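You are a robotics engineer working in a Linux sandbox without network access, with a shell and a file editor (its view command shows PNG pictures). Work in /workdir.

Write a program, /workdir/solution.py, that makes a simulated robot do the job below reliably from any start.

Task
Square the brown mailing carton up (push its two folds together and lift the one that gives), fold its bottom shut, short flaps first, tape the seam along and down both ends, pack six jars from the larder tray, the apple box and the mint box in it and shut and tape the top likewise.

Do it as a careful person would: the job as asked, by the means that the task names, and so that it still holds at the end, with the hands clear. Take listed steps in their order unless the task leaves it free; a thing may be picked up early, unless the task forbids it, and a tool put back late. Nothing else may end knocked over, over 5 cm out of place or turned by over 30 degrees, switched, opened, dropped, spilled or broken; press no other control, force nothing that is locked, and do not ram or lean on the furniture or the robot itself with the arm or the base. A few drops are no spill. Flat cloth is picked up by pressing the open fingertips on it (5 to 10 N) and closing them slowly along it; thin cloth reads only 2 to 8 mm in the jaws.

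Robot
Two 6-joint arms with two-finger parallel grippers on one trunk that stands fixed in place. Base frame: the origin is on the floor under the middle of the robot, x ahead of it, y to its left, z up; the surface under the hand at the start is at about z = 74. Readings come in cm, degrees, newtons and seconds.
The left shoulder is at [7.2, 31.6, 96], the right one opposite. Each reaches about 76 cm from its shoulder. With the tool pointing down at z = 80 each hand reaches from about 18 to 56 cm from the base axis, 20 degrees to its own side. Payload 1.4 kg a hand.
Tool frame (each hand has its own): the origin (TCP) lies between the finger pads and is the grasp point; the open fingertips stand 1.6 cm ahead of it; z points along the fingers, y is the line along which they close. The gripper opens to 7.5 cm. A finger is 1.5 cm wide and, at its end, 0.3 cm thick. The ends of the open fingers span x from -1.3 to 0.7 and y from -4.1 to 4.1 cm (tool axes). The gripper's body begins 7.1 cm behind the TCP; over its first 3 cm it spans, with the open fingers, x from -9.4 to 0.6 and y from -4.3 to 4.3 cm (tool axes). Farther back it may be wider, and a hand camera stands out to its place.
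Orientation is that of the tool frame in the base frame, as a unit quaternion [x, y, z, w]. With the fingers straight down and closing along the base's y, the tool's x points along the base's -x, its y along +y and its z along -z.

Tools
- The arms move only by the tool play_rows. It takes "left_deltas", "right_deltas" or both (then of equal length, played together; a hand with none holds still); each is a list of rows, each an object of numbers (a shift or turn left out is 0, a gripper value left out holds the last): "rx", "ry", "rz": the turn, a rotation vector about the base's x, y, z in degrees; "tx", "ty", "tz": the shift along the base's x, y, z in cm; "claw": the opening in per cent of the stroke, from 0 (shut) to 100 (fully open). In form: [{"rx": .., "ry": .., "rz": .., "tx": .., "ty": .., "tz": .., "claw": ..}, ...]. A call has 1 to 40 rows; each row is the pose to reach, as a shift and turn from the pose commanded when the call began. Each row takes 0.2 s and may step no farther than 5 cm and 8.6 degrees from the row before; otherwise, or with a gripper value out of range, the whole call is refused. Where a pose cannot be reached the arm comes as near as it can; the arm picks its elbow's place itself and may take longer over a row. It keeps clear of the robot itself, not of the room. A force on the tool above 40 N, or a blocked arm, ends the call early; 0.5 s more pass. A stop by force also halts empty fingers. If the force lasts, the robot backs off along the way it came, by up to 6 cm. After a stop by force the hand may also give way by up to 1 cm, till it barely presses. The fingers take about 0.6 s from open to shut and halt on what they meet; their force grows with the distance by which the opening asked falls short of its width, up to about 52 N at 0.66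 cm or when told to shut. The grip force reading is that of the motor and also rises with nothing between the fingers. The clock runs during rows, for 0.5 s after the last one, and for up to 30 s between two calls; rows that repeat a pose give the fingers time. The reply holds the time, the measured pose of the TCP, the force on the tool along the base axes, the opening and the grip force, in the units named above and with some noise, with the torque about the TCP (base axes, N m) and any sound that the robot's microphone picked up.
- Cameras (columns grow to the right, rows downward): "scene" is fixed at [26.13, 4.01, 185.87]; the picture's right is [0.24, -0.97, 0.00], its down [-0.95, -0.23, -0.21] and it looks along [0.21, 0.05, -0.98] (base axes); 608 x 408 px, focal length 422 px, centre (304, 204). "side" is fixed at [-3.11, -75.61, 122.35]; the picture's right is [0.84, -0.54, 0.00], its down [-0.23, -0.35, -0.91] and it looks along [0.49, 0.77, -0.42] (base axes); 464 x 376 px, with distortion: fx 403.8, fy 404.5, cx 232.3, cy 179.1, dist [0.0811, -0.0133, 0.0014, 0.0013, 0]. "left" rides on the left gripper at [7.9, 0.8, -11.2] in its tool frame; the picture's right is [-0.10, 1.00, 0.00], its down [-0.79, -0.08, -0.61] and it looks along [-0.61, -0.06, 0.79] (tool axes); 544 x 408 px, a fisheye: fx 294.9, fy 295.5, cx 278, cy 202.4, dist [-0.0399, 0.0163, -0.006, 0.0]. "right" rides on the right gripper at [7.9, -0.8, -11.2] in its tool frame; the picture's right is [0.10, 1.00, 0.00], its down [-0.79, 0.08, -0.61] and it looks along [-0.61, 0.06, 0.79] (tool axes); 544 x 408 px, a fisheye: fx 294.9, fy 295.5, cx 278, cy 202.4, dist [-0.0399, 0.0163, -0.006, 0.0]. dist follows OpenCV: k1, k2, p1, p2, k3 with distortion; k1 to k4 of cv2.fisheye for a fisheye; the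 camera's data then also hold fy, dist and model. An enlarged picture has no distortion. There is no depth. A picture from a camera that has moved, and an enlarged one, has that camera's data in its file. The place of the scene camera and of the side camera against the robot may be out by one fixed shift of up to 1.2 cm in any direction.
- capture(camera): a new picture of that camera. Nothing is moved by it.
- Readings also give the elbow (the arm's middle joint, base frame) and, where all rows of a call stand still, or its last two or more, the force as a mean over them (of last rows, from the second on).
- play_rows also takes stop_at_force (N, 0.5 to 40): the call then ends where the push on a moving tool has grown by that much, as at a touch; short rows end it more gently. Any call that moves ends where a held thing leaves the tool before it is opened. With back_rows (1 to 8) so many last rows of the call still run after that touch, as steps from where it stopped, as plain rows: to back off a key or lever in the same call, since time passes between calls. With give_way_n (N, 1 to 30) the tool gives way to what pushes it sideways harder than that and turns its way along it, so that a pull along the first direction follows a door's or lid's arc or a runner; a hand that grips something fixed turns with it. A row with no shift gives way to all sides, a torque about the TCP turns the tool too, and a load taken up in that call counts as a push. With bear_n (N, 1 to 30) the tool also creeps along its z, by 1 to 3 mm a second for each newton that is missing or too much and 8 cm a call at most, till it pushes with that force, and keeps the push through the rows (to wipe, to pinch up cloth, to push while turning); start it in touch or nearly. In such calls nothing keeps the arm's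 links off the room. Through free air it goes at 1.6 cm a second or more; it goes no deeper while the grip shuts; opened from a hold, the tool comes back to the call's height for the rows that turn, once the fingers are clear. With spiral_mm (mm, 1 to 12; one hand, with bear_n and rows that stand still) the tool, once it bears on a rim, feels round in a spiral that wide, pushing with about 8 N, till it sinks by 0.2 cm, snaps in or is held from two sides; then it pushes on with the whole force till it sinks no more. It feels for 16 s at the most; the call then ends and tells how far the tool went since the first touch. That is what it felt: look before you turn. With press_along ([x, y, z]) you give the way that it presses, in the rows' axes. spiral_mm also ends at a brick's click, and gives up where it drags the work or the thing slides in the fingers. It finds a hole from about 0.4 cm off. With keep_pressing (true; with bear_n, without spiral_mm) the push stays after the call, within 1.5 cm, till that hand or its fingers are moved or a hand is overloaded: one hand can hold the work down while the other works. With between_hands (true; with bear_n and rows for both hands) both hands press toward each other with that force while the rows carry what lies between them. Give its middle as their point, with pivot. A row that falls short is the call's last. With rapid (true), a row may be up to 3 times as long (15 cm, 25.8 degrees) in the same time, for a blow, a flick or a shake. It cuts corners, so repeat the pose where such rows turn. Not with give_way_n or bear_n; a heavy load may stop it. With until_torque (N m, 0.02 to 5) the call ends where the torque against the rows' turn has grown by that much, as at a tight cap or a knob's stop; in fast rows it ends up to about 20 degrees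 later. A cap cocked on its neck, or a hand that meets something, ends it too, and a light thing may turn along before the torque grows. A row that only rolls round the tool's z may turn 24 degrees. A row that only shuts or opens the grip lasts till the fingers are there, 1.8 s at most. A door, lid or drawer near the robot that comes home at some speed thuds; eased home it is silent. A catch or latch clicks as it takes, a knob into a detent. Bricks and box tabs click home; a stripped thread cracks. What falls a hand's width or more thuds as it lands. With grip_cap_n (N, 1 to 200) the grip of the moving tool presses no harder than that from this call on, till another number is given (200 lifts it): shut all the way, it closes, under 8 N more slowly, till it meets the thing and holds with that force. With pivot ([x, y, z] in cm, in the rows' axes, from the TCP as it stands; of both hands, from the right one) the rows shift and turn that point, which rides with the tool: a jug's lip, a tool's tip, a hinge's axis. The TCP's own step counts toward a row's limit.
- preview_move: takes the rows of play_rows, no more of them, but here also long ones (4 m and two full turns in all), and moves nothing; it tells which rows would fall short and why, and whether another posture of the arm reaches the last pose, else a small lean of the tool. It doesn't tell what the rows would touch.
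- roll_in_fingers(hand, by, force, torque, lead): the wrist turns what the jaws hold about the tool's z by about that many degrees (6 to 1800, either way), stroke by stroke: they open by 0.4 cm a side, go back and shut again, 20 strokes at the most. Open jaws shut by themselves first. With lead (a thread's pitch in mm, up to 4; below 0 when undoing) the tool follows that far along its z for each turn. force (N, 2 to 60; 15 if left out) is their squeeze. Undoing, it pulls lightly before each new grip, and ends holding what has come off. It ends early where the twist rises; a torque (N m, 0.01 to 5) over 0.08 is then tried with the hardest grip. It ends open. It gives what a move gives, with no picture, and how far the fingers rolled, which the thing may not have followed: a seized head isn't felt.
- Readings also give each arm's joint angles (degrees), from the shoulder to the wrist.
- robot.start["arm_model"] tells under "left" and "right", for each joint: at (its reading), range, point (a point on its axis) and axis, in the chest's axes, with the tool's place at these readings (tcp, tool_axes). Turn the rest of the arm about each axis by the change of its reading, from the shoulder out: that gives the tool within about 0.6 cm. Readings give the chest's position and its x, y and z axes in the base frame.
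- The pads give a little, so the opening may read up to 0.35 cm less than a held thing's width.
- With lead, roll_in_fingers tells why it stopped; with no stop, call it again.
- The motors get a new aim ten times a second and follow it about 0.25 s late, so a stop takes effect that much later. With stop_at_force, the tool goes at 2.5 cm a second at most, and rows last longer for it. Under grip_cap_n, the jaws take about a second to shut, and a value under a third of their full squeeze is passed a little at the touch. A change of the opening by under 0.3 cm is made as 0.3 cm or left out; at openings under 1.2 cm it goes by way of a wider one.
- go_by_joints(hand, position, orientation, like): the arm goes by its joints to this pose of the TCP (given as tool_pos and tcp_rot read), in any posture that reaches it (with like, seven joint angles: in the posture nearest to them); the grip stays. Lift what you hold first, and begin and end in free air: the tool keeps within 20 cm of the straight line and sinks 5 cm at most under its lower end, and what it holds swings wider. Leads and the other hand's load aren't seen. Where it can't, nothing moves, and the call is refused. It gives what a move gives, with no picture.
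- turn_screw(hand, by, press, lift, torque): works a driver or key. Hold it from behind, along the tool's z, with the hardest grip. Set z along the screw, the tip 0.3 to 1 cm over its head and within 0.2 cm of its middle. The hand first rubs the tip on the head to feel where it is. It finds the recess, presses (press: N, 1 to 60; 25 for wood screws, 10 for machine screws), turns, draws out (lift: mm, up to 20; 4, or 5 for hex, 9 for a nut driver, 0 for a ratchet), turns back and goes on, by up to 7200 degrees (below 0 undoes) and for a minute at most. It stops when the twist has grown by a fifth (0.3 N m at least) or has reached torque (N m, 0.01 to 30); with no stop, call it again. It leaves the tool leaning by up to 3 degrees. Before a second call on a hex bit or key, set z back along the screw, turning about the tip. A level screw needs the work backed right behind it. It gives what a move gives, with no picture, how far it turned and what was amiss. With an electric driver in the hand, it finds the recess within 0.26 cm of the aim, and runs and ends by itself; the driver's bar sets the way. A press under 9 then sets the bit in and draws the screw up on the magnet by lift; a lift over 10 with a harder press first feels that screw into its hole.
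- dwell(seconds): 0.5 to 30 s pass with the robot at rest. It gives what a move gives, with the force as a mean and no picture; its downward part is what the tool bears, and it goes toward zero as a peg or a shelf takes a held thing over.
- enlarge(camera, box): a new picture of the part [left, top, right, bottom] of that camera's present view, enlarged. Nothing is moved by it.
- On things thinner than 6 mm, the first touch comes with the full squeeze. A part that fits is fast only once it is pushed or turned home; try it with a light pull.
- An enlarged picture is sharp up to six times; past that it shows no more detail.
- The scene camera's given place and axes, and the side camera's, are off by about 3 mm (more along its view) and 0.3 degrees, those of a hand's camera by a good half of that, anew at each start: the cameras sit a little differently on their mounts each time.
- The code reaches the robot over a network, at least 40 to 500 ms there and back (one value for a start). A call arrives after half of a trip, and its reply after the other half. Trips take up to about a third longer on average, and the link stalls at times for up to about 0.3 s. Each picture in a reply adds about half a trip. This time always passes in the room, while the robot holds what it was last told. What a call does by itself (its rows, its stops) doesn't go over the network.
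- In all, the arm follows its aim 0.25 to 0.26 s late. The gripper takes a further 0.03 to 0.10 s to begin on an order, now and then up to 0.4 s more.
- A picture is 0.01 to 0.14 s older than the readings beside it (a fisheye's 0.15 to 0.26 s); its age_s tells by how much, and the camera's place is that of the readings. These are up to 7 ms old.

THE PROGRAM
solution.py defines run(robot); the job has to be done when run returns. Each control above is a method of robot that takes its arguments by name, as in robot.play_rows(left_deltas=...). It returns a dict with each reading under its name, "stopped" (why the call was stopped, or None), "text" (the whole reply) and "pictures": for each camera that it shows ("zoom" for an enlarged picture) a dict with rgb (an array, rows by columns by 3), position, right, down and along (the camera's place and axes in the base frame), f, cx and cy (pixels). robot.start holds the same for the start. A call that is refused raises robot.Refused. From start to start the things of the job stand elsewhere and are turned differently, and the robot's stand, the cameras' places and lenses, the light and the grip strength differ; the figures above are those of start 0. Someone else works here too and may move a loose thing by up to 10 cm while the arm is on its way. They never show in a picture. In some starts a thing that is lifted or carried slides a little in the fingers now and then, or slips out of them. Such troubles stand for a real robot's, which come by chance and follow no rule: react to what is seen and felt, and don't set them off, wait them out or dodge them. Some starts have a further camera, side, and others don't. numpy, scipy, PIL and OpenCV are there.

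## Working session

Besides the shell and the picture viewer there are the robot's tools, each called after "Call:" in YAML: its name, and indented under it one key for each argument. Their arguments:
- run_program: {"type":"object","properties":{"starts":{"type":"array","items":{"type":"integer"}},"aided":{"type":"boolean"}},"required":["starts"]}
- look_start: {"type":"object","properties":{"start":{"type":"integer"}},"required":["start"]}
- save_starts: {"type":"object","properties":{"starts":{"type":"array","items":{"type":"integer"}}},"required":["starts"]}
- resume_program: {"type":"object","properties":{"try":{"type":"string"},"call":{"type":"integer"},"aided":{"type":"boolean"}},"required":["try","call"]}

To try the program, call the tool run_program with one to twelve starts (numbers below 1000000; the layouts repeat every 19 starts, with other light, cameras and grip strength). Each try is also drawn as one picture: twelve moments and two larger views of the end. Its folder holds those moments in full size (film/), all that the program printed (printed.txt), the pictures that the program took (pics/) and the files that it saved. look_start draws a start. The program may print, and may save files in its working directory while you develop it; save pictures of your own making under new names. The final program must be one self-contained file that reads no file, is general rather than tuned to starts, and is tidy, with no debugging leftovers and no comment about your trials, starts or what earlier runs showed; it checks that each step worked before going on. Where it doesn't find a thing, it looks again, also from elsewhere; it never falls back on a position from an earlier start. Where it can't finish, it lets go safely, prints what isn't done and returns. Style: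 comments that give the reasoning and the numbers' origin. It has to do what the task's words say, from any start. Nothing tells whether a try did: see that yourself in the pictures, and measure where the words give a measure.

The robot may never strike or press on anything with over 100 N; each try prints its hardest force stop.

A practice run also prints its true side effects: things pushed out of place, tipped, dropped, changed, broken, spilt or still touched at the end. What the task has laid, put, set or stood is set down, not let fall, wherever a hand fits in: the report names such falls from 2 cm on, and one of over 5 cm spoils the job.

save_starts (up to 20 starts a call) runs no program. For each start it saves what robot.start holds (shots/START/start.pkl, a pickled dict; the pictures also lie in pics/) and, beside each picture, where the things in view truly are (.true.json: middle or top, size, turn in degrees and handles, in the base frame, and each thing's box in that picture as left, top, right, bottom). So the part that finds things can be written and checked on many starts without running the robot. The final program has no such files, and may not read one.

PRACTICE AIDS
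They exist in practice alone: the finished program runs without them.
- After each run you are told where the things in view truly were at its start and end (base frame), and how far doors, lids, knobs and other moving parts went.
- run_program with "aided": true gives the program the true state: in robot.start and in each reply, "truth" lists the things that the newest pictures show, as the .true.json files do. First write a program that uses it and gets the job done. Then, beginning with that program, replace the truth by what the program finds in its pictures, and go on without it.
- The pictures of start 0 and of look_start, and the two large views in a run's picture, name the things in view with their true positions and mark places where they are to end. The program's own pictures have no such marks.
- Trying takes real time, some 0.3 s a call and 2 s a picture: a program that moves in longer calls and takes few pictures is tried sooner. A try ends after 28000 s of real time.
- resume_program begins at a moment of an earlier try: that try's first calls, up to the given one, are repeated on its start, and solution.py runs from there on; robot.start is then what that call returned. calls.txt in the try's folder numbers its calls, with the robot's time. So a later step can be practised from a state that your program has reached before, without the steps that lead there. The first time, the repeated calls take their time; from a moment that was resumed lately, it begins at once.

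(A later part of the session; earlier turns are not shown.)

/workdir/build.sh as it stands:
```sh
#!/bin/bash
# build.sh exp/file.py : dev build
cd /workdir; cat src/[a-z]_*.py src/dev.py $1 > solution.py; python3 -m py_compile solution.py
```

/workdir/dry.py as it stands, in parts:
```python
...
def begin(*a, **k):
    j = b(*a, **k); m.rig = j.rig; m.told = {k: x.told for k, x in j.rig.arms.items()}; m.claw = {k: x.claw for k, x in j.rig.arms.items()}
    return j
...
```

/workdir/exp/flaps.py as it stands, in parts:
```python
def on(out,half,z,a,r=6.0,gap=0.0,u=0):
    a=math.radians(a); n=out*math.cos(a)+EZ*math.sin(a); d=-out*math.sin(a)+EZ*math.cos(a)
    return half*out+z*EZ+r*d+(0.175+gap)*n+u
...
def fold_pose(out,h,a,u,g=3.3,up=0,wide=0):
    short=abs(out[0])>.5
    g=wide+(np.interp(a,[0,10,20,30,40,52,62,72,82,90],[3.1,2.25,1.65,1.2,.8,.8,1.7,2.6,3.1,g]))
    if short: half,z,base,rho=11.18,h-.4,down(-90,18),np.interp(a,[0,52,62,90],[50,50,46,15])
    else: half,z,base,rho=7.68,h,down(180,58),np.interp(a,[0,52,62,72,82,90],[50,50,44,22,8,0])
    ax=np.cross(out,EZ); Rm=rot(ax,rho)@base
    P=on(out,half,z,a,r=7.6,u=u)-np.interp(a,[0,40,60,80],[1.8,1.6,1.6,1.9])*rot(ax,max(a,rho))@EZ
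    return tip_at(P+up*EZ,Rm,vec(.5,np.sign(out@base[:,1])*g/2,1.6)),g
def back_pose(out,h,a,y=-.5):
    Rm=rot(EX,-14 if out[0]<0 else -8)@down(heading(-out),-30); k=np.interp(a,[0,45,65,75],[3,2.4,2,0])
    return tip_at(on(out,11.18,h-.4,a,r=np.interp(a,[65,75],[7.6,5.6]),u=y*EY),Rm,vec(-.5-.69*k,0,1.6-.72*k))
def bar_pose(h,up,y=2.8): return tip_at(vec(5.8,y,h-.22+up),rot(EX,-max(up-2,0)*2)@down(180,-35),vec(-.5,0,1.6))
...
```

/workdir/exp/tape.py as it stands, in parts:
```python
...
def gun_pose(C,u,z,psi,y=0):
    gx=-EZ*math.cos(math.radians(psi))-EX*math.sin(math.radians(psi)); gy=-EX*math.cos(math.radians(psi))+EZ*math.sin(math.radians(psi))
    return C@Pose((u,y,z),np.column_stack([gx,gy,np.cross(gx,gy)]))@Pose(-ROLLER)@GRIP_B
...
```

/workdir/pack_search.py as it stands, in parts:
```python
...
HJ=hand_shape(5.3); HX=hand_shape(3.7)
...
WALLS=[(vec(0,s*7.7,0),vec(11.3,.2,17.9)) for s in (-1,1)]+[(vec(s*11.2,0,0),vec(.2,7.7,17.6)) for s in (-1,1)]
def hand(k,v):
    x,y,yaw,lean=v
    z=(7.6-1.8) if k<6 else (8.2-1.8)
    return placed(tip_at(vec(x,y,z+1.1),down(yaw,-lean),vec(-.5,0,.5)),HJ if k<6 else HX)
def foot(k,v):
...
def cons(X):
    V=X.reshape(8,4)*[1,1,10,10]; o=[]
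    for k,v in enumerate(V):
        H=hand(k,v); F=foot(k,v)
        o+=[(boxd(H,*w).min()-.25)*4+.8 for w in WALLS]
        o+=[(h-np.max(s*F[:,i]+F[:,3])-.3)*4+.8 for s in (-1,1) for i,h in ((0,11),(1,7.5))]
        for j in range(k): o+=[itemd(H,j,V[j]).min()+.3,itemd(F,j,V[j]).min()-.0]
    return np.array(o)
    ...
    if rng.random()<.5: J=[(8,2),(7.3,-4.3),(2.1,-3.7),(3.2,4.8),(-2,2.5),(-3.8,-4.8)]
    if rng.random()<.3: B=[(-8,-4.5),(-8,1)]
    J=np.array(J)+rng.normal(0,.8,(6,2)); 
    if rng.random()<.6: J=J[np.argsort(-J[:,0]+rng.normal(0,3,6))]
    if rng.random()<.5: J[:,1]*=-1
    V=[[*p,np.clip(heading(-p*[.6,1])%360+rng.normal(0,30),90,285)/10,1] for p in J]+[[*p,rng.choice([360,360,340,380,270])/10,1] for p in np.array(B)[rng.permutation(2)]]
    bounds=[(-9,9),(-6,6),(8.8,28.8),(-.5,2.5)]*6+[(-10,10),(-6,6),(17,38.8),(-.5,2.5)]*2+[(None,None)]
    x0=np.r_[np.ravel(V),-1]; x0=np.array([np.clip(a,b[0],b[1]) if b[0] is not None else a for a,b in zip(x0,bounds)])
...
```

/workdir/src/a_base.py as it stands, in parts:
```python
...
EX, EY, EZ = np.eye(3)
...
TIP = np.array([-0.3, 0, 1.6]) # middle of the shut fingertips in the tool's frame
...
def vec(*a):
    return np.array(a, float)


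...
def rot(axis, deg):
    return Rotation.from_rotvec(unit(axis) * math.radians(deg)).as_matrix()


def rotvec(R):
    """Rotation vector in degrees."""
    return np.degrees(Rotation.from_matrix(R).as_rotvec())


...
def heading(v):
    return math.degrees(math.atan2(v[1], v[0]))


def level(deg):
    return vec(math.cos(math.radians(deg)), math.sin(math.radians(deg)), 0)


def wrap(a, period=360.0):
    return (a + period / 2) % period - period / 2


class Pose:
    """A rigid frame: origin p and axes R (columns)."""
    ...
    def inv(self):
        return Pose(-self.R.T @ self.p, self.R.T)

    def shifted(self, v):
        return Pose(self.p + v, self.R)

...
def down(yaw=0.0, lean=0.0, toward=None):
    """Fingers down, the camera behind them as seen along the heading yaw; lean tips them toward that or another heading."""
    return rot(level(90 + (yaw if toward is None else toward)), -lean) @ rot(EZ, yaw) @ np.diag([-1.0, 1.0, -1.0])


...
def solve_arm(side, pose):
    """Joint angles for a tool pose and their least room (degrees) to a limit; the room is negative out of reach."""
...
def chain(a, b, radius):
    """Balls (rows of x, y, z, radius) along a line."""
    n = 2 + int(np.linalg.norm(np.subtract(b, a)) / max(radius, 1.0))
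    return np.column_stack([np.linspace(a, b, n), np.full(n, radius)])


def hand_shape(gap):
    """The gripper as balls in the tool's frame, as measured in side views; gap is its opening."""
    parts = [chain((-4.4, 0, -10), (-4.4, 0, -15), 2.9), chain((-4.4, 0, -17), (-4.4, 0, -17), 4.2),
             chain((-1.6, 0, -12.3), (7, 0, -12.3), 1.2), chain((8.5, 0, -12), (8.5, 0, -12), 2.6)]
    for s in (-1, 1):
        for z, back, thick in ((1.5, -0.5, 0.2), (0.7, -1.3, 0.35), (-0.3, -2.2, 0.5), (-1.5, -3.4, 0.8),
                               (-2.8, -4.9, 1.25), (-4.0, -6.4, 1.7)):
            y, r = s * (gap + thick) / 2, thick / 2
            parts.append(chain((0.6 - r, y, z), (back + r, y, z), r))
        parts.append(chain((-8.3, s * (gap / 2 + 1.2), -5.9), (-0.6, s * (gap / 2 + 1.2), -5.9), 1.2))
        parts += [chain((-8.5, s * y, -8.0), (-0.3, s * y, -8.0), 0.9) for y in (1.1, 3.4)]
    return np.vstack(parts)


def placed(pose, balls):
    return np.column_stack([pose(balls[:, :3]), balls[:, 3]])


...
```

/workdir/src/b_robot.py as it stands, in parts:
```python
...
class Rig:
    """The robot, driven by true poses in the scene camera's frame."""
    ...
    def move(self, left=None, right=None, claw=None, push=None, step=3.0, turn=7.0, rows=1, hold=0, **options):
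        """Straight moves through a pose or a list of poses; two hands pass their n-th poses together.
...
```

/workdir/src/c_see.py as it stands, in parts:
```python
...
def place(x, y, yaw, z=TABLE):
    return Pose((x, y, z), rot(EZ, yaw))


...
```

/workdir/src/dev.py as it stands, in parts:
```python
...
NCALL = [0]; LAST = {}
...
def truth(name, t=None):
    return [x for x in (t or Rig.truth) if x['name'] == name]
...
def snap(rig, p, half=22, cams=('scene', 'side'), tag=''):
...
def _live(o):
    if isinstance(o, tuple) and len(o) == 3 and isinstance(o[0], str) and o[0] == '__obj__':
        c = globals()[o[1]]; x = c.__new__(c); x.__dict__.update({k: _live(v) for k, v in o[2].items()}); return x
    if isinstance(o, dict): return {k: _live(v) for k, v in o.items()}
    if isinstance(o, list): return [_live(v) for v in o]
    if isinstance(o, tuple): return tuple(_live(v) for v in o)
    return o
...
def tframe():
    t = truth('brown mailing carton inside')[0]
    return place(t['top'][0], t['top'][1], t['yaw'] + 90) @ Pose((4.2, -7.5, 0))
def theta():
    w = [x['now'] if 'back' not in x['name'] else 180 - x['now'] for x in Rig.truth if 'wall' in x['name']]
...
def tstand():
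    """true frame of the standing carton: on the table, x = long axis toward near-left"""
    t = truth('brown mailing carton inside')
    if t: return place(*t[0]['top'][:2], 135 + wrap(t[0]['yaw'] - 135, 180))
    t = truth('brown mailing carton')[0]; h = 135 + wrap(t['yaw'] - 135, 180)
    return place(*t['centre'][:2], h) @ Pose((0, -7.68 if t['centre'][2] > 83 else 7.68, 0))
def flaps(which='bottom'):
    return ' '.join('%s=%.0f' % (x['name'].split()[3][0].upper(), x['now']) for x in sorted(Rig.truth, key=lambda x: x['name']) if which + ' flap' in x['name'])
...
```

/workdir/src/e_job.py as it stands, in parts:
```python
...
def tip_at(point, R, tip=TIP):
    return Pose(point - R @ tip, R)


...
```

```bash
cd /workdir; cat > k.py <<'E'
exec(open('off.py').read())
exec(open('exp/flaps.py').read()); exec(open('exp/tape.py').read())
rm=lambda s,L:min(solve_arm(s,p)[1] for p in L)
def rooms(X,Y,hd,h):
   S=place(X,Y,hd); C=S.shifted((h+.2)*EZ); A=(0,25,50,65,90)
   path=[(0,1.2,5),(4,1.2,12),(8,1.2,25),(11,1.2,40),(12.55,0,50),(12.55,-5,50),(13,-5,40),(-12.55,-5,-10),(-12.55,1,0)]
   P=C@tip_at(vec(9,-5.8,0),rot(level(90+140),-50)@down(140+45)); pin=S@tip_at(on(-EY,7.68,h,90,r=5.8,u=-2*EX),down(-90,18))
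   return dict(f=rm('right',[S@back_pose(-EX,h,a) for a in A]),n=rm('right',[S@back_pose(EX,h,a) for a in A]),b=rm('right',[S@bar_pose(h,u) for u in (0,6)]),
    A=rm('left',[S@fold_pose(-EY,h,a,8.2*EX)[0] for a in A]),B=rm('left',[S@fold_pose(EY,h,a,6.5*EX)[0] for a in A]),p=rm('right',[pin]),
    g=rm('right',[gun_pose(C,*p) for p in path]),H=rm('left',[P]))
for h in (10.3,17.2):
 for hd in (118,126,134):
  print('h',h,'hd',hd,'   y:',list(range(2,-15,-2)))
  for X in (36,39,42,45,48):
    o=[]
    for Y in range(2,-15,-2):
        r=rooms(X,Y,hd,h); k=min(r,key=r.get); o.append('%4.0f%s'%(r[k],k))
    print(X,' '.join(o))
E
python3 k.py
```

```text
h 10.3 hd 118    y: [2, 0, -2, -4, -6, -8, -10, -12, -14]
36    4A    6n    8n   10n   13n   15n   16g   13g   10g
39    7n    9n   11n   14n   16n   18g   16g   13g   11g
42   10n   12n   14n   16n   19n   20g   17g   14g   12g
45   13n   15n   17n   19n   21n   21g   18g   15g   13g
48   12n   17n   19n   21n   24n   22g   20g   17g   14g
h 10.3 hd 126    y: [2, 0, -2, -4, -6, -8, -10, -12, -14]
36    6A    9A   13A   17A   16g   13g   10g    7g    5g
39   10A   13A   17A   19g   16g   13g   10g    8g    5g
42   14A   18A   21A   19g   16g   14g   11g    8g    6g
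45   20A   23A   23g   20g   17g   15g   12g    9g    7g
48    8n   14b   15b   15b   15b   15b   13g   11g    8g
h 10.3 hd 134    y: [2, 0, -2, -4, -6, -8, -10, -12, -14]
36    9A   12A   15g   13g   10g    7g    5g    2g   -1g
39   13A   16A   15g   13g   10g    7g    5g    2g   -1g
42   17A   19g   16g   13g   10g    8g    5g    3g    0g
45   12b   13b   14b   14f   11g    9g    6g    4g    1g
48  -15n    1b    3b    5b    5b    6b    5f    3f    0f
h 17.2 hd 118    y: [2, 0, -2, -4, -6, -8, -10, -12, -14]
36    4n    6n    8n   10n   13n   15n   18n   21n   21b
39    7n    9n   11n   14n   16n   18n   21n   21b   19b
42    8f   12n   14n   16n   19n   21n   20b   18b   16b
45    3f   10f   15f   18n   18n   17b   16b   14b   12b
48  -26n  -16n    5n    8H   10H   10H    6H   -2H  -15H
h 17.2 hd 126    y: [2, 0, -2, -4, -6, -8, -10, -12, -14]
36   13n   15n   17n   19n   22n   21b   19b   16b   14b
39   16n   18n   20n   20b   19b   17b   15b   14b   12b
42   15n   16n   17b   16b   14b   13b   12b   10b    8b
45    4n    8n   10n   10b    9b    8b    7b    5b    4b
48  -29n  -20n   -6n    1n    2b    1b    1b   -1b   -2b
h 17.2 hd 134    y: [2, 0, -2, -4, -6, -8, -10, -12, -14]
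36   18A   19b   18b   16b   15b   13b   12b   10f    7f
39   14b   14b   13b   12b   11b   10b    8b    7b    5f
42    8n    8b    7b    7b    6b    5b    4b    2b    1b
45  -13n   -1n    0b    0b   -0b   -1b   -2b   -3b   -4b
48  -37n  -29n  -21n  -14n  -10b  -10b  -10b  -11b  -12b
```

```bash
cd /workdir; cat > exp/e54.py <<'E'
def tup():
    t=truth('brown mailing carton inside')[0]; return place(*t['top'][:2],135+wrap(t['yaw']-135,180))
def run(robot):
    job=begin(robot,'053_start2','j'); rig=job.rig; L,R=rig.left,rig.right
    S=tup().shifted(job.off); L.contact=R.contact=TIP
    rig.move(left=[L.aim.shifted(vec(-3,6,8)),Pose((20,42,100),down(0,20))],right=[R.aim.shifted(vec(-2,-5,12)),Pose(S(-4,0,25),S.R@down(290,10))])
    def P(x,y,z,yaw=360,lean=0): return S@tip_at(vec(x,y,z),down(yaw,-lean),vec(0,0,1.6))
    def tr(tag):
        T=tup().shifted(job.off); a=T.inv()@R.at
        print(NCALL[0],tag,'tip in carton',a(0,0,1.6),'yaw %.0f'%heading(-a.R[:,0]),'carton',(S.inv()@T).p[:2],'%.0f'%heading((S.inv()@T).R[:,0]),'gap',R.gap,'F',(S.R.T@R.force).round(0),[(x['name'][21:26],x['now']) for x in Rig.truth if 'top flap' in x['name']])
    rig.move(right=P(-4,0,20),claw=5.3/.075); rig.move(right=P(-4,0,7),step=1.5); tr('in')
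    for y in (2,3,4,-1,-2,-3): rig.move(right=P(-4,y,7),step=.5); tr('y %d'%y)
    S=tup().shifted(job.off)
    for x in (0,1.5,2.5,3.5): rig.move(right=P(x,0,7),step=.7); tr('x %.1f'%x)
    S=tup().shifted(job.off)
    rig.move(right=P(-2.7,0,7),step=1)
    for z in (6.2,5.6,5,4.4): rig.move(right=P(-2.7,0,z),step=.3); tr('z %.1f'%z)
    snap(rig,S(-5,0,15),half=10,cams=('side',))
    rig.move(right=P(-7,0,7),step=1)
    for z in (6.2,5.6,5,4.4): rig.move(right=P(-7,0,z),step=.3); tr('z %.1f'%z)
    snap(rig,S(-5,0,15),half=10,cams=('side',))
E
./build.sh exp/e54.py; python3 dry.py | cut -c1-200 | head -30
```

```text
dry time 0Traceback (most recent call last):
  File "/workdir/dry.py", line 42, in <module>
    with contextlib.redirect_stdout(buf): G['run'](m)
                                          ~~~~~~~~^^^
  File "/workdir/solution.py", line 860, in run
    S=tup().shifted(job.off); L.contact=R.contact=TIP
      ~~~^^
  File "/workdir/solution.py", line 857, in tup
    t=truth('brown mailing carton inside')[0]; return place(*t['top'][:2],135+wrap(t['yaw']-135,180))
      ~~~~~~~~~~~~~~~~~~~~~~~~~~~~~~~~~~~~^^^
IndexError: list index out of range
```

```bash
cd /workdir; python3 - <<'E'
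s=open('exp/e54.py').read()
s=s.replace("""    t=truth('brown mailing carton inside')[0]; return place(*t['top'][:2],135+wrap(t['yaw']-135,180))""","    return tstand()")
open('exp/e54.py','w').write(s)
s=open('src/dev.py').read()
s=s.replace("""    t = truth('brown mailing carton inside')
    if t: return place(*t[0]['top'][:2], 135 + wrap(t[0]['yaw'] - 135, 180))
""","")
open('src/dev.py','w').write(s)
E
./build.sh exp/e54.py; python3 dry.py | cut -c1-200 | head -30
```

```text
  [183] LIMIT right room -1.4 at row 4/17 [ 50.46 -25.42  95.68] [-13.  52.  54.  86.  25. -35.]
dry time 38
```

Call:
resume_program:
  try: "053_start2"
  call: 182
  aided: true

```text
start 2: the program ran to its end; ended at 438 s after 25 calls; force stops 0; side effects: none; picture: runs/054_start2/film.png
truly, at the start (base frame, cm): brown mailing carton middle [42.4, 0.3, 74.2], turned -110.0 degrees; jar middle [57.4, 30.7, 77.7], turned -90.0 degrees; brown mailing carton inside top [38.4, 1.7, 81.8], turned -110.0 degrees; jar middle [57.4, 22.3, 77.7], turned -81.0 degrees; jar middle [49.5, 30.7, 77.7], turned -81.0 degrees; jar middle [49.5, 22.3, 77.7], turned -99.0 degrees; jar middle [41.6, 30.7, 77.7], turned -99.0 degrees; jar middle [41.6, 22.3, 77.7], turned -90.0 degrees; apple box middle [43.8, -51.8, 77.6], turned -102.0 degrees; mint box middle [56.1, -49.3, 77.6], turned -58.0 degrees; brown mailing carton back bottom flap middle [29.1, -10.8, 75.1], turned to 0.0 degrees (shut 90.0, open 0.0); brown mailing carton back wall middle [37.1, -13.8, 75.1], turned to 178.0 degrees (shut 90.0, open 0.0); brown mailing carton right bottom flap middle [28.2, -14.2, 74.4], turned to -0.0 degrees (shut 90.0, open 0.0); brown mailing carton right wall middle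 [35.9, -17.1, 74.4], turned to 2.0 degrees (shut 90.0, open 0.0); brown mailing carton back top flap middle [45.2, -16.8, 75.1], turned to 0.0 degrees (shut 90.0, open 0.0); brown mailing carton right top flap middle [43.6, -19.9, 74.4], turned to -0.0 degrees (shut 90.0, open 0.0)
truly, at the end (base frame, cm): brown mailing carton middle [43.9, -5.0, 79.0], turned -55.0 degrees; jar middle [57.4, 30.7, 77.7], turned -90.0 degrees; brown mailing carton inside top [37.5, -9.5, 75.0], turned -55.0 degrees; jar middle [57.4, 22.3, 77.7], turned -81.0 degrees; jar middle [49.5, 30.7, 77.7], turned -81.0 degrees; jar middle [49.5, 22.3, 77.7], turned -99.0 degrees; jar middle [41.6, 30.7, 77.7], turned -99.0 degrees; jar middle [41.6, 22.3, 77.7], turned -90.0 degrees; apple box middle [43.8, -51.8, 77.6], turned -102.0 degrees; mint box middle [56.1, -49.3, 77.6], turned -58.0 degrees; brown mailing carton right wall middle [44.0, -18.6, 79.2], turned to 89.3 degrees (shut 90.0, open 0.0); brown mailing carton right bottom flap middle [41.7, -15.6, 74.8], turned to 89.6 degrees (shut 90.0, open 0.0); brown mailing carton back bottom flap middle [34.4, -11.8, 74.4], turned to 88.0 degrees (shut 90.0, open 0.0); brown mailing carton right top flap middle [44.3, -18.5, 87.5], turned to -1.2 degrees (shut 90.0, open 0.0); brown mailing carton front bottom flap middle [40.6, -7.3, 74.2], turned to 88.6 degrees (shut 90.0, open 0.0); brown mailing carton back wall middle [31.4, -13.9, 79.5], turned to 90.7 degrees (shut 90.0, open 0.0)
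truly, parts that move: brown mailing carton back bottom flap turns from 90 (shut) to 0 (open) degrees: 0 at the start, 0 to 88 on the way, 88 at the end; brown mailing carton back wall turns from 90 (shut) to 0 (open) degrees: 178 at the start, 90.7 to 178 on the way, 90.7 at the end; brown mailing carton right bottom flap turns from 90 (shut) to 0 (open) degrees: -0 at the start, -0 to 89.6 on the way, 89.6 at the end; brown mailing carton right wall turns from 90 (shut) to 0 (open) degrees: 2 at the start, 2 to 89.3 on the way, 89.3 at the end; brown mailing carton back top flap turns from 90 (shut) to 0 (open) degrees: 0 at the start, 0 to 0.2 on the way, 0.2 at the end; brown mailing carton right top flap turns from 90 (shut) to 0 (open) degrees: -0 at the start, -1.2 to -0 on the way, -1.2 at the end; brown mailing carton left wall turns from 90 (shut) to 0 (open) degrees: 89.2 at the start, 89.2 to 89.3 on the way, 89.3 at the end; brown mailing carton left bottom flap turns from 90 (shut) to 0 (open) degrees: 89.6 at the start, 89.6 to 89.6 on the way, 89.6 at the end
rton [-3.89  0.97  6.45] yaw -0 carton [0. 0.] 0 gap 5.34 F [0. 1. 1.] [('right', -0.0), ('back ', 0.2)]
186 y 2 tip in carton [-3.8   2.68  6.36] yaw -0 carton [-0.04  0.28] 0 gap 5.34 F [ 1. -2. -0.] [('back ', 0.2), ('right', -0.0)]
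187 y 3 tip in carton [-4.02  2.89  6.34] yaw -0 carton [0.15 0.88] 0 gap 5.34 F [ 1. -2.  0.] [('back ', 0.2), ('right', -0.0)]
188 y 4 tip in carton [-4.    2.87  6.34] yaw -0 carton [0.13 1.88] 0 gap 5.34 F [ 0. -2. -1.] [('back ', 0.2), ('right', -0.0)]
189 y -1 tip in carton [-4.04 -1.61  6.41] yaw 0 carton [0.12 1.52] 0 gap 5.34 F [-1.  2. -0.] [('front', -0.6), ('right', -0.0)]
190 y -2 tip in carton [-4.05 -2.17  6.35] yaw 0 carton [0.16 1.24] 0 gap 5.34 F [-0.  1.  1.] [('front', -0.6), ('right', -0.0)]
191 y -3 tip in carton [-4.07 -2.26  6.39] yaw 0 carton [0.18 0.24] 0 gap 5.34 F [0. 3. 0.] [('front', -0.6), ('right', -0.0)]
192 x 0.0 tip in carton [0.07 0.95 6.34] yaw 0 carton [0. 0.] 0 gap 5.34 F [ 0. -2. -0.] [('back ', 0.2), ('front', -0.6)]
193 x 1.5 tip in carton [1.28 0.7  6.47] yaw 1 carton [0.19 0.08] -1 gap 5.34 F [-1.  1. -0.] [('back ', 0.2), ('front', -0.6)]
194 x 2.5 tip in carton [1.31 0.65 6.47] yaw 1 carton [1.19 0.09] -1 gap 5.34 F [-2.  1. -0.] [('back ', 0.2), ('front', -0.6)]
195 x 3.5 tip in carton [1.42 0.71 6.44] yaw 1 carton [1.97 0.15] -1 gap 5.34 F [-1.  2. -1.] [('back ', 0.2)]
197 z 6.2 tip in carton [-2.73  0.98  5.68] yaw 0 carton [ 0.08 -0.06] 0 gap 5.34 F [1. 0. 0.] [('back ', 0.2)]
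198 z 5.6 tip in carton [-2.74  0.97  5.19] yaw 0 carton [ 0.08 -0.06] 0 gap 5.34 F [0. 1. 1.] [('back ', 0.2)]
199 z 5.0 tip in carton [-2.99  0.98  4.6 ] yaw 0 carton [ 0.08 -0.06] 0 gap 5.34 F [1. 0. 2.] [('back ', 0.2)]
200 z 4.4 tip in carton [-3.45  0.97  4.3 ] yaw 0 carton [ 0.08 -0.06] 0 gap 5.34 F [1. 1. 6.] [('right', -1.2)]
[201] T : C [43.7, -4.7, 79.0] yaw -55 tilt 88; backB=88; backW=91; frontB=89; rightB=90; rightT=-1; rightW=89
203 z 6.2 tip in carton [-6.7   0.97  5.67] yaw 0 carton [-0.28 -0.05] 0 gap 5.34 F [1. 1. 1.] [('right', -1.2)]
204 z 5.6 tip in carton [-6.68  0.88  5.1 ] yaw 0 carton [-0.28 -0.05] 0 gap 5.34 F [-0.  0.  0.] [('right', -1.2)]
205 z 5.0 tip in carton [-6.66  0.96  4.46] yaw 0 carton [-0.28 -0.05] 0 gap 5.34 F [1. 1. 1.] [('right', -1.2)]
206 z 4.4 tip in carton [-6.72  0.91  3.79] yaw 0 carton [-0.28 -0.05] 0 gap 5.34 F [-0. -2. -0.] [('right', -1.2)]
[207] T : C [43.9, -5.0, 79.0] yaw -55 tilt 88; backB=88; backW=91; frontB=89; rightB=90; rightT=-1; rightW=89
```

```bash
cd /workdir
cat > k.py <<'E'
exec(open('off.py').read())
def states(run):
    o=[]
    with open('runs/%s/states.pkl'%run,'rb') as f:
        while True:
            try: n,a,t=pickle.load(f)
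            except EOFError: return o
            o.append((n,_live(a),t))
for run in ('054_start2','052_start2'):
    S=states(run); last=None
    for n,a,t in S[:48]:
        R=a['right']
        if last is not None and np.abs(R.q-last).max()>.3 and not R.push.any(): print(n,'dq',(R.q-last).round(1),'lag',R.lag.round(1),'q',R.q.round(0).astype(int),'load',R.load[1])
        last=R.q
E
python3 k.py
```

```text
184 dq [  6.   -2.9  13.2  -2.4   5.7 -63.8] lag [-0.6  1.  -2.7  1.6 -1.2 -0.9] q [ 33  20  87  69  90 -92] load 0
185 dq [  0.    8.1  19.1 -27.5   0.   -0.2] lag [-0.6  0.7 -2.3  1.8 -1.2 -0.7] q [ 33  28 106  41  90 -92] load 0
186 dq [-0.2 -3.4  5.6 -1.9  0.  -0.1] lag [-0.7  0.3 -1.9  1.5 -1.3 -0.9] q [ 32  25 112  40  90 -92] load 0
187 dq [-0.1 -1.7  2.7 -1.3  0.  -0.2] lag [-0.8  0.2 -1.9  1.9 -1.4 -0.9] q [ 32  23 115  38  90 -92] load 0
188 dq [-0.1 -1.9  2.7 -0.8  0.  -0.1] lag [-0.8  0.2 -1.8  1.9 -1.3 -0.9] q [ 32  21 118  37  90 -92] load 0
189 dq [  0.4   8.9 -13.9   4.9   0.    0.2] lag [-0.6  0.6 -2.2  1.8 -1.2 -0.4] q [ 33  30 104  42  90 -92] load 0
190 dq [ 0.2  1.9 -3.   1.4  0.   0.1] lag [-0.6  0.7 -2.5  1.8 -1.2 -0.4] q [ 33  32 101  44  90 -92] load 0
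191 dq [ 0.   2.  -3.5  1.4  0.   0.2] lag [-0.6  0.6 -2.2  1.5 -1.2 -0.5] q [ 33  34  97  45  90 -92] load 0
192 dq [ 6.5 -5.9 10.  -3.6  0.1  6.3] lag [-0.8  0.2 -1.8  1.3 -1.5 -0.7] q [ 39  28 107  42  91 -86] load 0
193 dq [ 2.3  0.1 -0.5  0.1  0.1  2.3] lag [-0.8  0.1 -1.5  1.1 -1.6 -0.5] q [ 42  28 107  42  91 -83] load 0
194 dq [ 1.7  0.3 -0.4  0.2  0.1  1.7] lag [-0.9  0.1 -1.5  1.2 -1.7 -0.6] q [ 43  28 106  42  91 -82] load 0
195 dq [ 1.3  0.1 -0.2  0.  -0.3  1.2] lag [-0.7  0.2 -1.7  1.2 -1.4 -0.5] q [ 45  28 106  42  90 -80] load 0
196 dq [-6.4 -0.8  1.5 -0.4  0.2 -5.2] lag [-0.9  0.2 -1.9  1.3 -1.6 -0.8] q [ 38  28 108  41  91 -86] load 0
197 dq [-0.1  0.6  0.9 -2.   0.   0.1] lag [-0.8  0.5 -2.   1.6 -1.5 -0.9] q [ 38  28 108  39  91 -86] load 0
198 dq [ 0.1  0.6  0.4 -1.1  0.   0. ] lag [-0.8  0.6 -1.9  1.4 -1.5 -0.8] q [ 38  29 109  38  91 -86] load 0
199 dq [-0.1  0.8  0.6 -1.3  0.7  0. ] lag [-0.8  0.5 -1.9  1.5 -2.2 -0.8] q [ 38  30 109  37  91 -86] load 0
200 dq [ 0.   0.5  0.4 -1.   1.4  0. ] lag [-0.8  0.7 -2.   1.4 -3.6 -0.8] q [ 38  30 110  36  93 -86] load 0
202 dq [-7.  -2.5 -2.2  4.9 -2.1 -7. ] lag [-0.5  0.5 -2.3  1.9 -1.3 -0.6] q [ 31  28 108  41  91 -93] load 0
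203 dq [ 0.1  0.7  0.6 -1.4  0.   0. ] lag [-0.6  0.5 -2.1  1.7 -1.4 -0.6] q [ 31  28 108  40  91 -93] load 0
204 dq [ 0.   0.8  0.4 -1.2  0.   0. ] lag [-0.7  0.4 -1.8  1.5 -1.5 -0.7] q [ 31  29 109  38  91 -93] load 0
205 dq [ 0.   0.7  0.5 -1.3  0.   0. ] lag [-0.7  0.4 -1.9  1.6 -1.5 -0.7] q [ 31  30 109  37  91 -93] load 0
206 dq [ 0.   0.9  0.3 -1.2  0.   0. ] lag [-0.6  0.3 -2.   1.9 -1.5 -0.7] q [ 31  31 109  36  91 -93] load 0
85 dq [ 39.9  31.1 -25.1 -23.8  28.3 -66.6] lag [-0.  -0.1 -0.   0.1 -0.1 -0. ] q [ 30  18  91  50 118 -96] load 0.0
90 dq [ -1.5  -4.1 -15.5  19.   -0.1  -1.6] lag [ 0.  -0.4  0.1 -0.  -0.4  0.1] q [ 41  20  87  58 121 -83] load 0.0
91 dq [ -5.1   3.5  -4.7   3.9 -61.9 173.9] lag [ 0.1 -0.  -0.2  0.  -0.   0.3] q [36 24 82 62 59 91] load 0.0
96 dq [  1.3  -3.4 -15.6  17.4   1.6   1.2] lag [-0.  -0.2  0.1  0.2  0.3 -0. ] q [25 27 76 72 58 79] load 0.0
97 dq [-6.3 -2.2 10.5 -1.3 -4.  -8.3] lag [ 0.1 -0.5  0.6 -0.5 -0.   0.1] q [19 25 86 70 54 70] load 0.0
105 dq [-0.2 -9.  -1.9  2.3 -2.4 -0.2] lag [-0.2 -0.1 -0.2  1.  -0.9 -0.6] q [20 24 87 68 54 71] load 0.0
106 dq [  7.4  -7.   -3.6 -17.2  30.6 -78.7] lag [ 0.2  0.1 -1.2  1.4  0.6  0.5] q [27 17 84 51 85 -7] load 0.0
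107 dq [ 1.9  8.9 -3.  -0.2  0.6 -0.5] lag [ 0.4  0.2 -0.9  1.5  0.8  0.6] q [29 26 80 51 86 -8] load 0.0
117 dq [-0.1 -0.1 -9.1 11.6  0.1 -0.1] lag [ 0.  -0.2 -0.5 -0.6 -0.1  0.3] q [29 26 74 59 87 -7] load 0.0
118 dq [-43.3 -13.   22.   -9.4  -4.7 -14.8] lag [ 0.2 -0.7  0.2 -1.2 -0.4  0.6] q [-14  13  96  49  82 -22] load 0.0
119 dq [  5.8  21.4  17.1 -43.6  -1.4   1.6] lag [ 0.2 -0.3  0.3 -1.2 -0.7  0.4] q [ -8  35 113   6  81 -21] load 0.0
121 dq [-34.7  -6.1   6.5  26.8 -13.9 -82.4] lag [ 0.1 -0.1 -1.1  2.4 -3.5  0.2] q [ -43   29  120   33   67 -103] load 3.7
122 dq [-0.1  1.5 -0.3 -0.9  0.6 -0.2] lag [ 0.1 -0.1 -0.3  0.7 -2.   0.2] q [ -43   30  119   32   67 -103] load 0
123 dq [ 0.1 -0.1  0.6 -0.6  0.  -0.1] lag [ 0.   0.1 -1.1  1.5 -2.   0.2] q [ -43   30  120   31   67 -103] load 0
```

```bash
cd /workdir; ls runs/052_start2; sed -n '100,106p' runs/052_start2/calls.txt | cut -c1-400; grep -rh "commanded pose is now" runs/*/printed.txt | awk '{print length($0), $0}' | sort -rn | head -4 | cut -c1-600
cat > k.py <<'E'
exec(open('off.py').read())
def states(run):
    o=[]
    with open('runs/%s/states.pkl'%run,'rb') as f:
        while True:
            try: n,a,t=pickle.load(f)
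            except EOFError: return o
            o.append((n,_live(a),t))
for n,a,t in states('052_start2'):
    if n in (84,97,98,99,100,101,102,103,104,105,106,107,111,112,113,114,117,118,119,120,155,160):
        print(n,*['%s d %s %s F %s |'%(s[0],(A.read.p-A.told.p).round(1),rotvec(A.read.R@A.told.R.T).round(1),A.force.round(0)) for s,A in a.items()])
E
python3 k.py
```

```text
calls.txt
ck_e.pkl
ck_g.pkl
ck_h.pkl
film
film.png
pics
printed.txt
s00__scene.png
s01__side.png
s02__scene.png
s03__side.png
s04__left.png
solution.py
states.pkl
100 214.6 s play_rows
101 216.3 s play_rows
102 219.4 s play_rows
103 221.1 s play_rows
104 222.4 s play_rows
105 226.0 s play_rows
106 229.9 s play_rows
186   [48] play_rows STOPPED: stopped in row 20 (left hand): the force on the tool passed its limit at 43 N (the readings are from after the stop); the commanded pose is now the measured one
186   [46] play_rows STOPPED: stopped in row 18 (left hand): the force on the tool passed its limit at 44 N (the readings are from after the stop); the commanded pose is now the measured one
186   [44] play_rows STOPPED: stopped in row 18 (left hand): the force on the tool passed its limit at 44 N (the readings are from after the stop); the commanded pose is now the measured one
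185   [45] play_rows STOPPED: stopped in row 6 (left hand): the force on the tool passed its limit at 41 N (the readings are from after the stop); the commanded pose is now the measured one
84 l d [-0.   0.1 -0. ] [0.2 0.1 0.2] F [ 0. -1. -1.] | r d [0.1 0.1 0. ] [ 0.1 -0.   0.2] F [ 0.  0. -0.] |
97 l d [-0.   0.1 -0. ] [ 0.  -0.1  0.3] F [-0. -0.  0.] | r d [ 0.1 -0.  -0.1] [-0.2  0.3 -0. ] F [3. 0. 1.] |
98 l d [-0.   0.1 -0. ] [ 0.  -0.1  0.3] F [ 0. -1. -0.] | r d [-0.2  0.2  0.7] [ 1.3  1.2 -0.2] F [-2. -1.  3.] |
99 l d [-0.1 -0.   0. ] [ 0.1 -0.2 -0.1] F [-2.  3. -0.] | r d [-0.2  0.2  0.7] [ 1.3  1.2 -0.2] F [-2. -0.  4.] |
100 l d [-0.1  0.1  0. ] [0.4 0.  0.1] F [0. 1. 2.] | r d [-0.2  0.2  0.7] [ 1.3  1.2 -0.2] F [-2. -1.  5.] |
101 l d [ 0.7 -0.2  1.6] [-2.  -3.1  0.8] F [ 1. -2.  3.] | r d [-0.2  0.2  0.7] [ 1.3  1.2 -0.2] F [-2. -0.  5.] |
102 l d [0. 0. 0.] [0. 0. 0.] F [1. 1. 1.] | r d [0. 0. 0.] [0. 0. 0.] F [-0. -0.  3.] |
103 l d [0. 0. 0.] [0. 0. 0.] F [2. 0. 2.] | r d [0. 0. 0.] [0. 0. 0.] F [-0.  0.  2.] |
104 l d [ 0.7 -0.3  1.4] [-2.  -2.8  0.7] F [0. 2. 7.] | r d [-0.5  0.1  0.4] [ 0.9  1.4 -0.2] F [-0. -1.  4.] |
105 l d [ 1.4 -1.8  2.1] [-5.8 -6.4 -3.1] F [0. 0. 9.] | r d [ 0.2  0.1 -0.4] [-0.7 -0.6 -0.3] F [ 1.  1. -1.] |
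106 l d [ 1.4 -1.8  2.1] [-5.8 -6.4 -3.1] F [-0.  1. 10.] | r d [ 0.1  0.  -0.4] [ 0.5 -0.3  0.5] F [-1. -0. -1.] |
107 l d [ 1.4 -1.8  2.1] [-5.8 -6.4 -3.1] F [ 0.  0. 10.] | r d [ 0.3  0.  -0.2] [ 0.8 -0.5  0.5] F [ 0. -0.  1.] |
111 l d [-0.5 -0.2 -0.7] [-2.  -0.5 -1.3] F [-1.  0.  1.] | r d [1.1 0.6 1.2] [ 2.4 -3.3  0.6] F [-1. -1. 24.] |
112 l d [0. 0. 0.] [0. 0. 0.] F [0. 0. 1.] | r d [0. 0. 0.] [0. 0. 0.] F [ 0. -0.  7.] |
113 l d [0. 0. 0.] [0. 0. 0.] F [-2.  0.  1.] | r d [0. 0. 0.] [0. 0. 0.] F [0. 0. 6.] |
114 l d [ 0.2 -0.4  1. ] [-1.7 -1.3 -0.6] F [-1. -0.  5.] | r d [1.5 1.  1.3] [ 2.7 -4.4  0.2] F [ 0.  1. 20.] |
117 l d [ 4.4 -6.6  6.3] [-20.  -12.4   0.2] F [-1. -2. 26.] | r d [-0.4 -0.3 -0.5] [-0.8  1.1  0.2] F [-1. -1. -1.] |
118 l d [ 4.5 -6.6  6.3] [-20.  -12.4   0.2] F [-2. -2. 25.] | r d [-0.4 -0.2 -0.4] [-0.2  1.7  0.2] F [-1. -0.  1.] |
119 l d [ 4.5 -6.5  6.3] [-20.  -12.4   0.2] F [-1. -3. 25.] | r d [-0.4 -0.3 -0.3] [-0.6  1.3 -0.2] F [0. 0. 0.] |
120 l d [ 4.5 -6.5  6.3] [-20.  -12.4   0.2] F [-1. -2. 26.] | r d [-0.4 -0.3 -0.3] [-0.5  1.5 -0.2] F [-2. -0.  0.] |
155 l d [ 0.2 -2.7  3. ] [-10.7  -0.6  -0.3] F [-1.  0. 21.] | r d [-0.5 -0.3 -2.5] [-1.7  5.6 -0.4] F [-1.  0. -5.] |
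160 l d [ 0.3  0.4 -0.7] [ 0.7 -1.3  1.6] F [ 0. -1.  0.] | r d [-0.5 -0.3 -2.5] [-1.7  5.6 -0.4] F [-0.  0. -5.] |
```

```bash
cd /workdir
python3 - <<'E'
s=open('src/a_base.py').read()
s=s.replace("chain((-1.6, 0, -12.3), (7, 0, -12.3), 1.2), chain((8.5, 0, -12), (8.5, 0, -12), 2.6)]","chain((-1.6, 0, -13.1), (7, 0, -13.1), 0.9), chain((8.5, -1, -12.6), (8.5, 1, -12.6), 1.6)]")
s=s.replace("chain((-8.3, s * (gap / 2 + 1.2), -5.9), (-0.6, s * (gap / 2 + 1.2), -5.9), 1.2)","chain((-8.5, s * (gap / 2 + 1.15), -5.9), (-0.6, s * (gap / 2 + 1.15), -5.9), 1.15)")
open('src/a_base.py','w').write(s)
s=open('pack_search.py').read()
s=s.replace("""def hand(k,v):
    x,y,yaw,lean=v
    z=(7.6-1.8) if k<6 else (8.2-1.8)
    return placed(tip_at(vec(x,y,z+1.1),down(yaw,-lean),vec(-.5,0,.5)),HJ if k<6 else HX)""","""S=place(39,-2,126)
def pose(k,v):
    x,y,yaw,lean=v
    z=(7.6-1.8) if k<6 else (8.2-1.8)
    return tip_at(vec(x,y,z+1.1),down(yaw,-lean),vec(-.3,0,.5))
def hand(k,v): return placed(pose(k,v),HJ if k<6 else HX)""")
s=s.replace("        for j in range(k):","        o+=[(solve_arm('left' if k<6 else 'right',(S@pose(k,v)).shifted(u*EZ))[1]-m)/10+.8 for u,m in ((0,8),(7.6,4))]\n        for j in range(k):")
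s=s.replace("(8.8,28.8),(-.5,2.5)","(7,30),(-1.5,2.5)").replace("(17,38.8),(-.5,2.5)","(17,41),(-1.5,2.5)").replace("<400","<500")
s=s.replace("    if rng.random()<.3: B=","    if rng.random()<.5: J=[(8.2,-1.8),(7.9,4.4),(2.7,1.8),(3,-4.7),(-2.2,-1.8),(-2.3,4.7)]\n    if rng.random()<.3: B=")
s=s.replace("rng.normal(0,.8,(6,2))","rng.normal(0,.4,(6,2))").replace("if rng.random()<.6: J=J[np.argsort(-J[:,0]+rng.normal(0,3,6))]","if rng.random()<.6: J=J[np.argsort(-J[:,0]+rng.normal(0,2,6))]").replace("90,285)/10,1]","90,285)/10,.3]")
open('pack_search.py','w').write(s)
E
export OMP_NUM_THREADS=1; (python3 pack_search.py 1 > p1.txt & python3 pack_search.py 2 > p2.txt; wait); cat p1.txt p2.txt | sed 's/np.float64//g'
```

```text
65 [(0.81), (0.79), (0.71), (0.7), (0.7), (0.69), (0.68), (0.67)]
0.81 [(8.0, 4.5, 225.3, 11.6), (8.1, -2.9, 144.2, 5.7), (3.4, 1.0, 194.2, 4.9), (-2.4, -1.1, 105.3, -15.0), (2.2, -4.7, 107.2, -2.8), (-1.2, 4.7, 288.0, 1.8), (-7.5, 2.9, 338.7, 16.0), (-7.4, -4.5, 385.3, 22.5)]
0.79 [(8.1, 4.3, 217.9, 15.6), (8.2, -1.8, 177.5, 3.7), (3.2, 1.3, 187.5, -2.3), (-1.9, 4.7, 282.1, -6.2), (2.7, -4.7, 120.1, 4.9), (-2.2, -1.5, 111.8, -15.0), (-7.8, 2.0, 363.2, 10.0), (-7.5, -4.5, 383.7, 24.2)]
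0.71 [(8.2, -1.7, 154.4, 0.9), (7.6, 4.7, 230.2, 9.8), (3.1, 1.1, 175.3, 3.0), (3.0, -4.7, 122.6, 4.3), (-2.0, -2.1, 105.7, -15.0), (-1.3, 4.7, 288.2, 2.1), (-7.5, 2.7, 341.4, 10.0), (-7.9, -2.9, 359.9, 10.1)]
67 [(0.8), (0.74), (0.69), (0.69), (0.69), (0.69), (0.68), (0.64)]
0.8 [(8.0, 4.5, 225.3, 11.3), (3.3, -4.7, 121.5, 9.3), (8.2, -1.6, 184.1, 5.2), (2.8, 1.9, 234.9, -11.7), (-1.9, -2.1, 116.5, -15.0), (-2.6, 4.7, 246.8, -1.5), (-7.9, -2.9, 360.0, 16.7), (-7.6, 2.8, 307.7, 5.3)]
0.74 [(8.2, -3.2, 148.1, 16.0), (8.2, 4.2, 215.7, 15.6), (2.6, 2.9, 213.1, 5.3), (2.4, -4.7, 128.1, 9.6), (-1.9, -0.9, 87.4, -15.0), (-3.2, 4.7, 257.0, -6.1), (-7.5, -4.5, 383.4, 25.0), (-7.9, 0.4, 360.1, -13.2)]
0.69 [(8.2, 1.7, 189.7, 3.0), (7.6, -4.7, 130.1, 10.1), (3.2, -1.1, 155.9, 2.0), (3.0, 4.7, 239.2, 7.9), (-1.9, -4.7, 90.4, -9.1), (-2.0, 1.2, 293.3, -14.4), (-7.9, 2.1, 359.9, 10.4), (-7.9, -2.7, 358.7, 10.1)]
```

```bash
cd /workdir; ls runs | tail -3; cat exp/e10.py | head -80; echo ------; cat exp/e15.py
```

```text
052_start2
053_start2
054_start2
def run(robot):
    job=begin(robot,'006_start2','a'); rig=job.rig
    off=job.off=job.flat.p-tframe().p
    F=job.flat; G=place(33,-10,0)
    def pads(F,dz): return {s:F@tip_at(vec(0,11*hand_sign(s),1.0+dz[s]),down(0)) for s in SIDES}
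    z0={s:0 for s in SIDES}
    rig.move(**pads(F,{s:3 for s in SIDES}),claw=0); rig.move(**pads(F,{s:.8 for s in SIDES}),step=1)
    dz=rig.feel(pads(F,z0))
    rig.move(**pads(F,dz),push=-3*EZ,rows=2)
    rig.move(**pads(G,dz),push=-3*EZ+4*unit(G.p-F.p),step=1.2,turn=3)
    rig.move(**pads(G,dz),push=-3*EZ);rig.move(**pads(G,{s:4 for s in SIDES}),push=0)
    F=tframe().shifted(off); print(F.p,heading(F.R[:,0]))
    rig.left.contact=vec(-0.3,-0.3,1.6); rig.right.contact=vec(-0.3,-3.75,1.6)
    dz=dict(z0)
    def at(gap,zl,zr,th=2,ll=30):
        c=vec(-2,-3.5-15*math.cos(math.radians(th))-gap,zr+15*math.sin(math.radians(th))-0.52+dz['right'])
        return dict(left=F@tip_at(vec(-2,18.5+gap,zl+dz['left']),rot(EX,-ll)@down(0),rig.left.contact),
                    right=F@tip_at(c,rot(EX,14+th/6)@down(0),rig.right.contact))
    rig.move(**at(1.2,4,4),claw=dict(left=0,right=100)); rig.move(**at(1.2,1.2,1),step=1.5)
    d=rig.feel(at(1.2,0.3,0)); print(d); dz.update(d)
    rig.move(**at(1.2,0.33,0.75),push=0); rig.move(**at(0,0.33,0.75),step=0.4)
    y=F.R[:,1]
    def rep(tag):
        o=[]
        for s,a in rig.arms.items():
            t=F.inv()@a.at; o.append('%s %s F %s'%(s[0],(t(a.contact)-dz[s]*EZ).round(1)[1:],(F.R.T@a.force).round(0)[1:]))
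        c=truth('brown mailing carton')
        print(NCALL[0],tag,*o,theta(),c[0]['foot_top_z'][1] if c else '')
    for f,th in ((6,2),(6,10),(10,10),(14,10),(18,10),(22,10),(26,10)):
        rig.move(**at(0,0.33,0.75,th),push={'left':-f*y,'right':f*y},step=0.5,rows=3,hold=1); rep(f)
        if theta()>4: break
    else: return
    for th,f in ((16,11),(24,9),(35,6),(50,4),(70,3),(90,2)):
        u=unit(F(0,18.5,0)-at(0,0,0,th)['right'](rig.right.contact))
        rig.move(**at(0,0.33,0.75,th),push={'left':-f*u,'right':f*u},step=0.8,rows=3); rep(th)
    checkpoint(job,'b')
    for top in (90,115,135):
        ll=30 if top==90 else 45
        rig.move(**at(0,0.33,0.75,min(top,95),ll=ll),step=1.2); 
        if top>95: rig.move(right=[at(0,0.33,1.0,t)['right'] for t in np.arange(100,top+1,5)],step=1.2)
        rep(top); snap(rig,F(0,5,7),cams=('side',))
        th=top
        while theta()<th+12 and th>15:
            th-=15; rig.move(right=at(0,0.33,0.75,th)['right'],push=0,step=1.2); rep(' back %d'%th)
        F=tframe().shifted(off)
        rig.move(**at(0,0.33,0.75,th,ll=30))
        rig.move(right=[at(0,0.33,0.75,t)['right'] for t in np.arange(th,91,5)] or rig.right.aim,step=1.2)
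------
def run(robot):
    job=begin(robot,'015_start2','b'); rig=job.rig; L,R=rig.left,rig.right
    T=tbox().shifted(job.off); G=place(45,-4,0)
    relL,relR=T.inv()@L.aim,T.inv()@R.aim
    print(relL(L.contact),relR(R.contact),theta())
    def rt(T,th,lean,fwd,drop):
        c=vec(-2,-11-15*math.cos(math.radians(th)),0.7+15*math.sin(math.radians(th)))
        c+=drop*vec(0,1/math.tan(math.radians(th)),-1)+vec(0,-0.35/math.sin(math.radians(th)),0)
        return T@tip_at(c,rot(EY,-fwd)@rot(EX,lean)@down(0),R.contact)
    u=unit(vec(0,22,-15))
    rig.move(left=G@relL,right=rt(G,90,29,22,1.0),push={'left':-3*u,'right':3*u},step=1.2,turn=4); tshow('carried')
    rig.move(right=rt(G,92,12,22,1.45),step=.6,turn=4); show(rig,'straddle',['right'])
    rig.move(right=rt(G,92,12,22,1.45),push=vec(0,2,-7),rows=3); show(rig,'press',['right']); print(theta())
    snap(rig,G(0,0,10),cams=('side',))
    rig.move(left=[L.aim.shifted(vec(0,3,3)),L.aim.shifted(vec(-4,10,14))],push=0); print(theta())
    rig.move(right=[rt(G,t,12,22,1.45) for t in np.arange(96,133,4)],push=vec(0,1,-6),step=1); print(theta(),R.force)
    for k in range(2): rig.call('dwell',seconds=4); print(theta())
    for t in (115,100,85):
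        rig.move(right=rt(G,t,12,22,1.45).shifted(vec(0,-1,1)*(t<=100)),push=0,step=0.8); print(t,theta())
    rig.move(right=R.aim.shifted(vec(-3,-4,4))); print('rest',theta()); rig.move(right=Pose((25,-35,98),down(20))); print(theta())
    checkpoint(job,'d')
    T=tbox().shifted(job.off); th=theta(); L.contact=R.contact=TIP
    box=T@Pose((0,-15*math.cos(math.radians(th)),0.35+15*math.sin(math.radians(th))-7.5),np.column_stack([EY,EZ,EX]))
    hold=Pose((0.5,7.68,-12.3+1.5),tool_axes(rot(EY,-42)@EZ,EX))
    def held(b,p): return b@hold.turned(EX,p,vec(0,7.68,-4.8))
    grip=held(box,22); back=grip.shifted(-5*grip.R[:,2])
    rig.move(left=[back.shifted(3*EZ),back],claw=100); rig.move(left=grip,step=1.5); snap(rig,box.p,cams=('side',))
    rig.move(left=grip,claw=0,hold=4,grip_cap_n=20); show(rig,'grip',['left']); tshow()
    corners=np.array([[x,y,z] for x in (-11,11) for y in (-7.85,7.85) for z in (-12.3,12.3)])
    path=[]; c1=vec(44,-3,0)
    for t in np.linspace(0,1,13):
        b=Pose(box.p+t*(c1-box.p),rot(EZ,t*(132-heading(box.R[:,0])))@rot(box.R[:,0],90*t)@box.R)
        b.p[2]+=TABLE+min(1,t*8)*2.0-b(corners)[:,2].min(); path.append(held(b,22-10*t))
    rig.move(left=path[:5],step=1.5,turn=5); snap(rig,box.p+5*EZ,cams=('side',))
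    rig.move(left=path[5:9],step=1.5,turn=5); snap(rig,box.p+5*EZ,cams=('side',))
    rig.move(left=path[9:],step=1.5,turn=5); snap(rig,box.p+5*EZ,cams=('side',))
    end=held(b.shifted(-2*EZ),0)
    rig.move(left=end,step=0.5,turn=3); show(rig,'down',['left'])
    rig.move(left=end,claw=50,hold=2,grip_cap_n=200); rig.move(left=end.shifted(-5*end.R[:,2])); rig.move(left=Pose((20,42,100),down(0,20)))
    snap(rig,vec(44,-3,88)); tall('carton inside'); 
    save('card',rig.close_up(vec(84,-3,90),16))
    checkpoint(job,'e')
```

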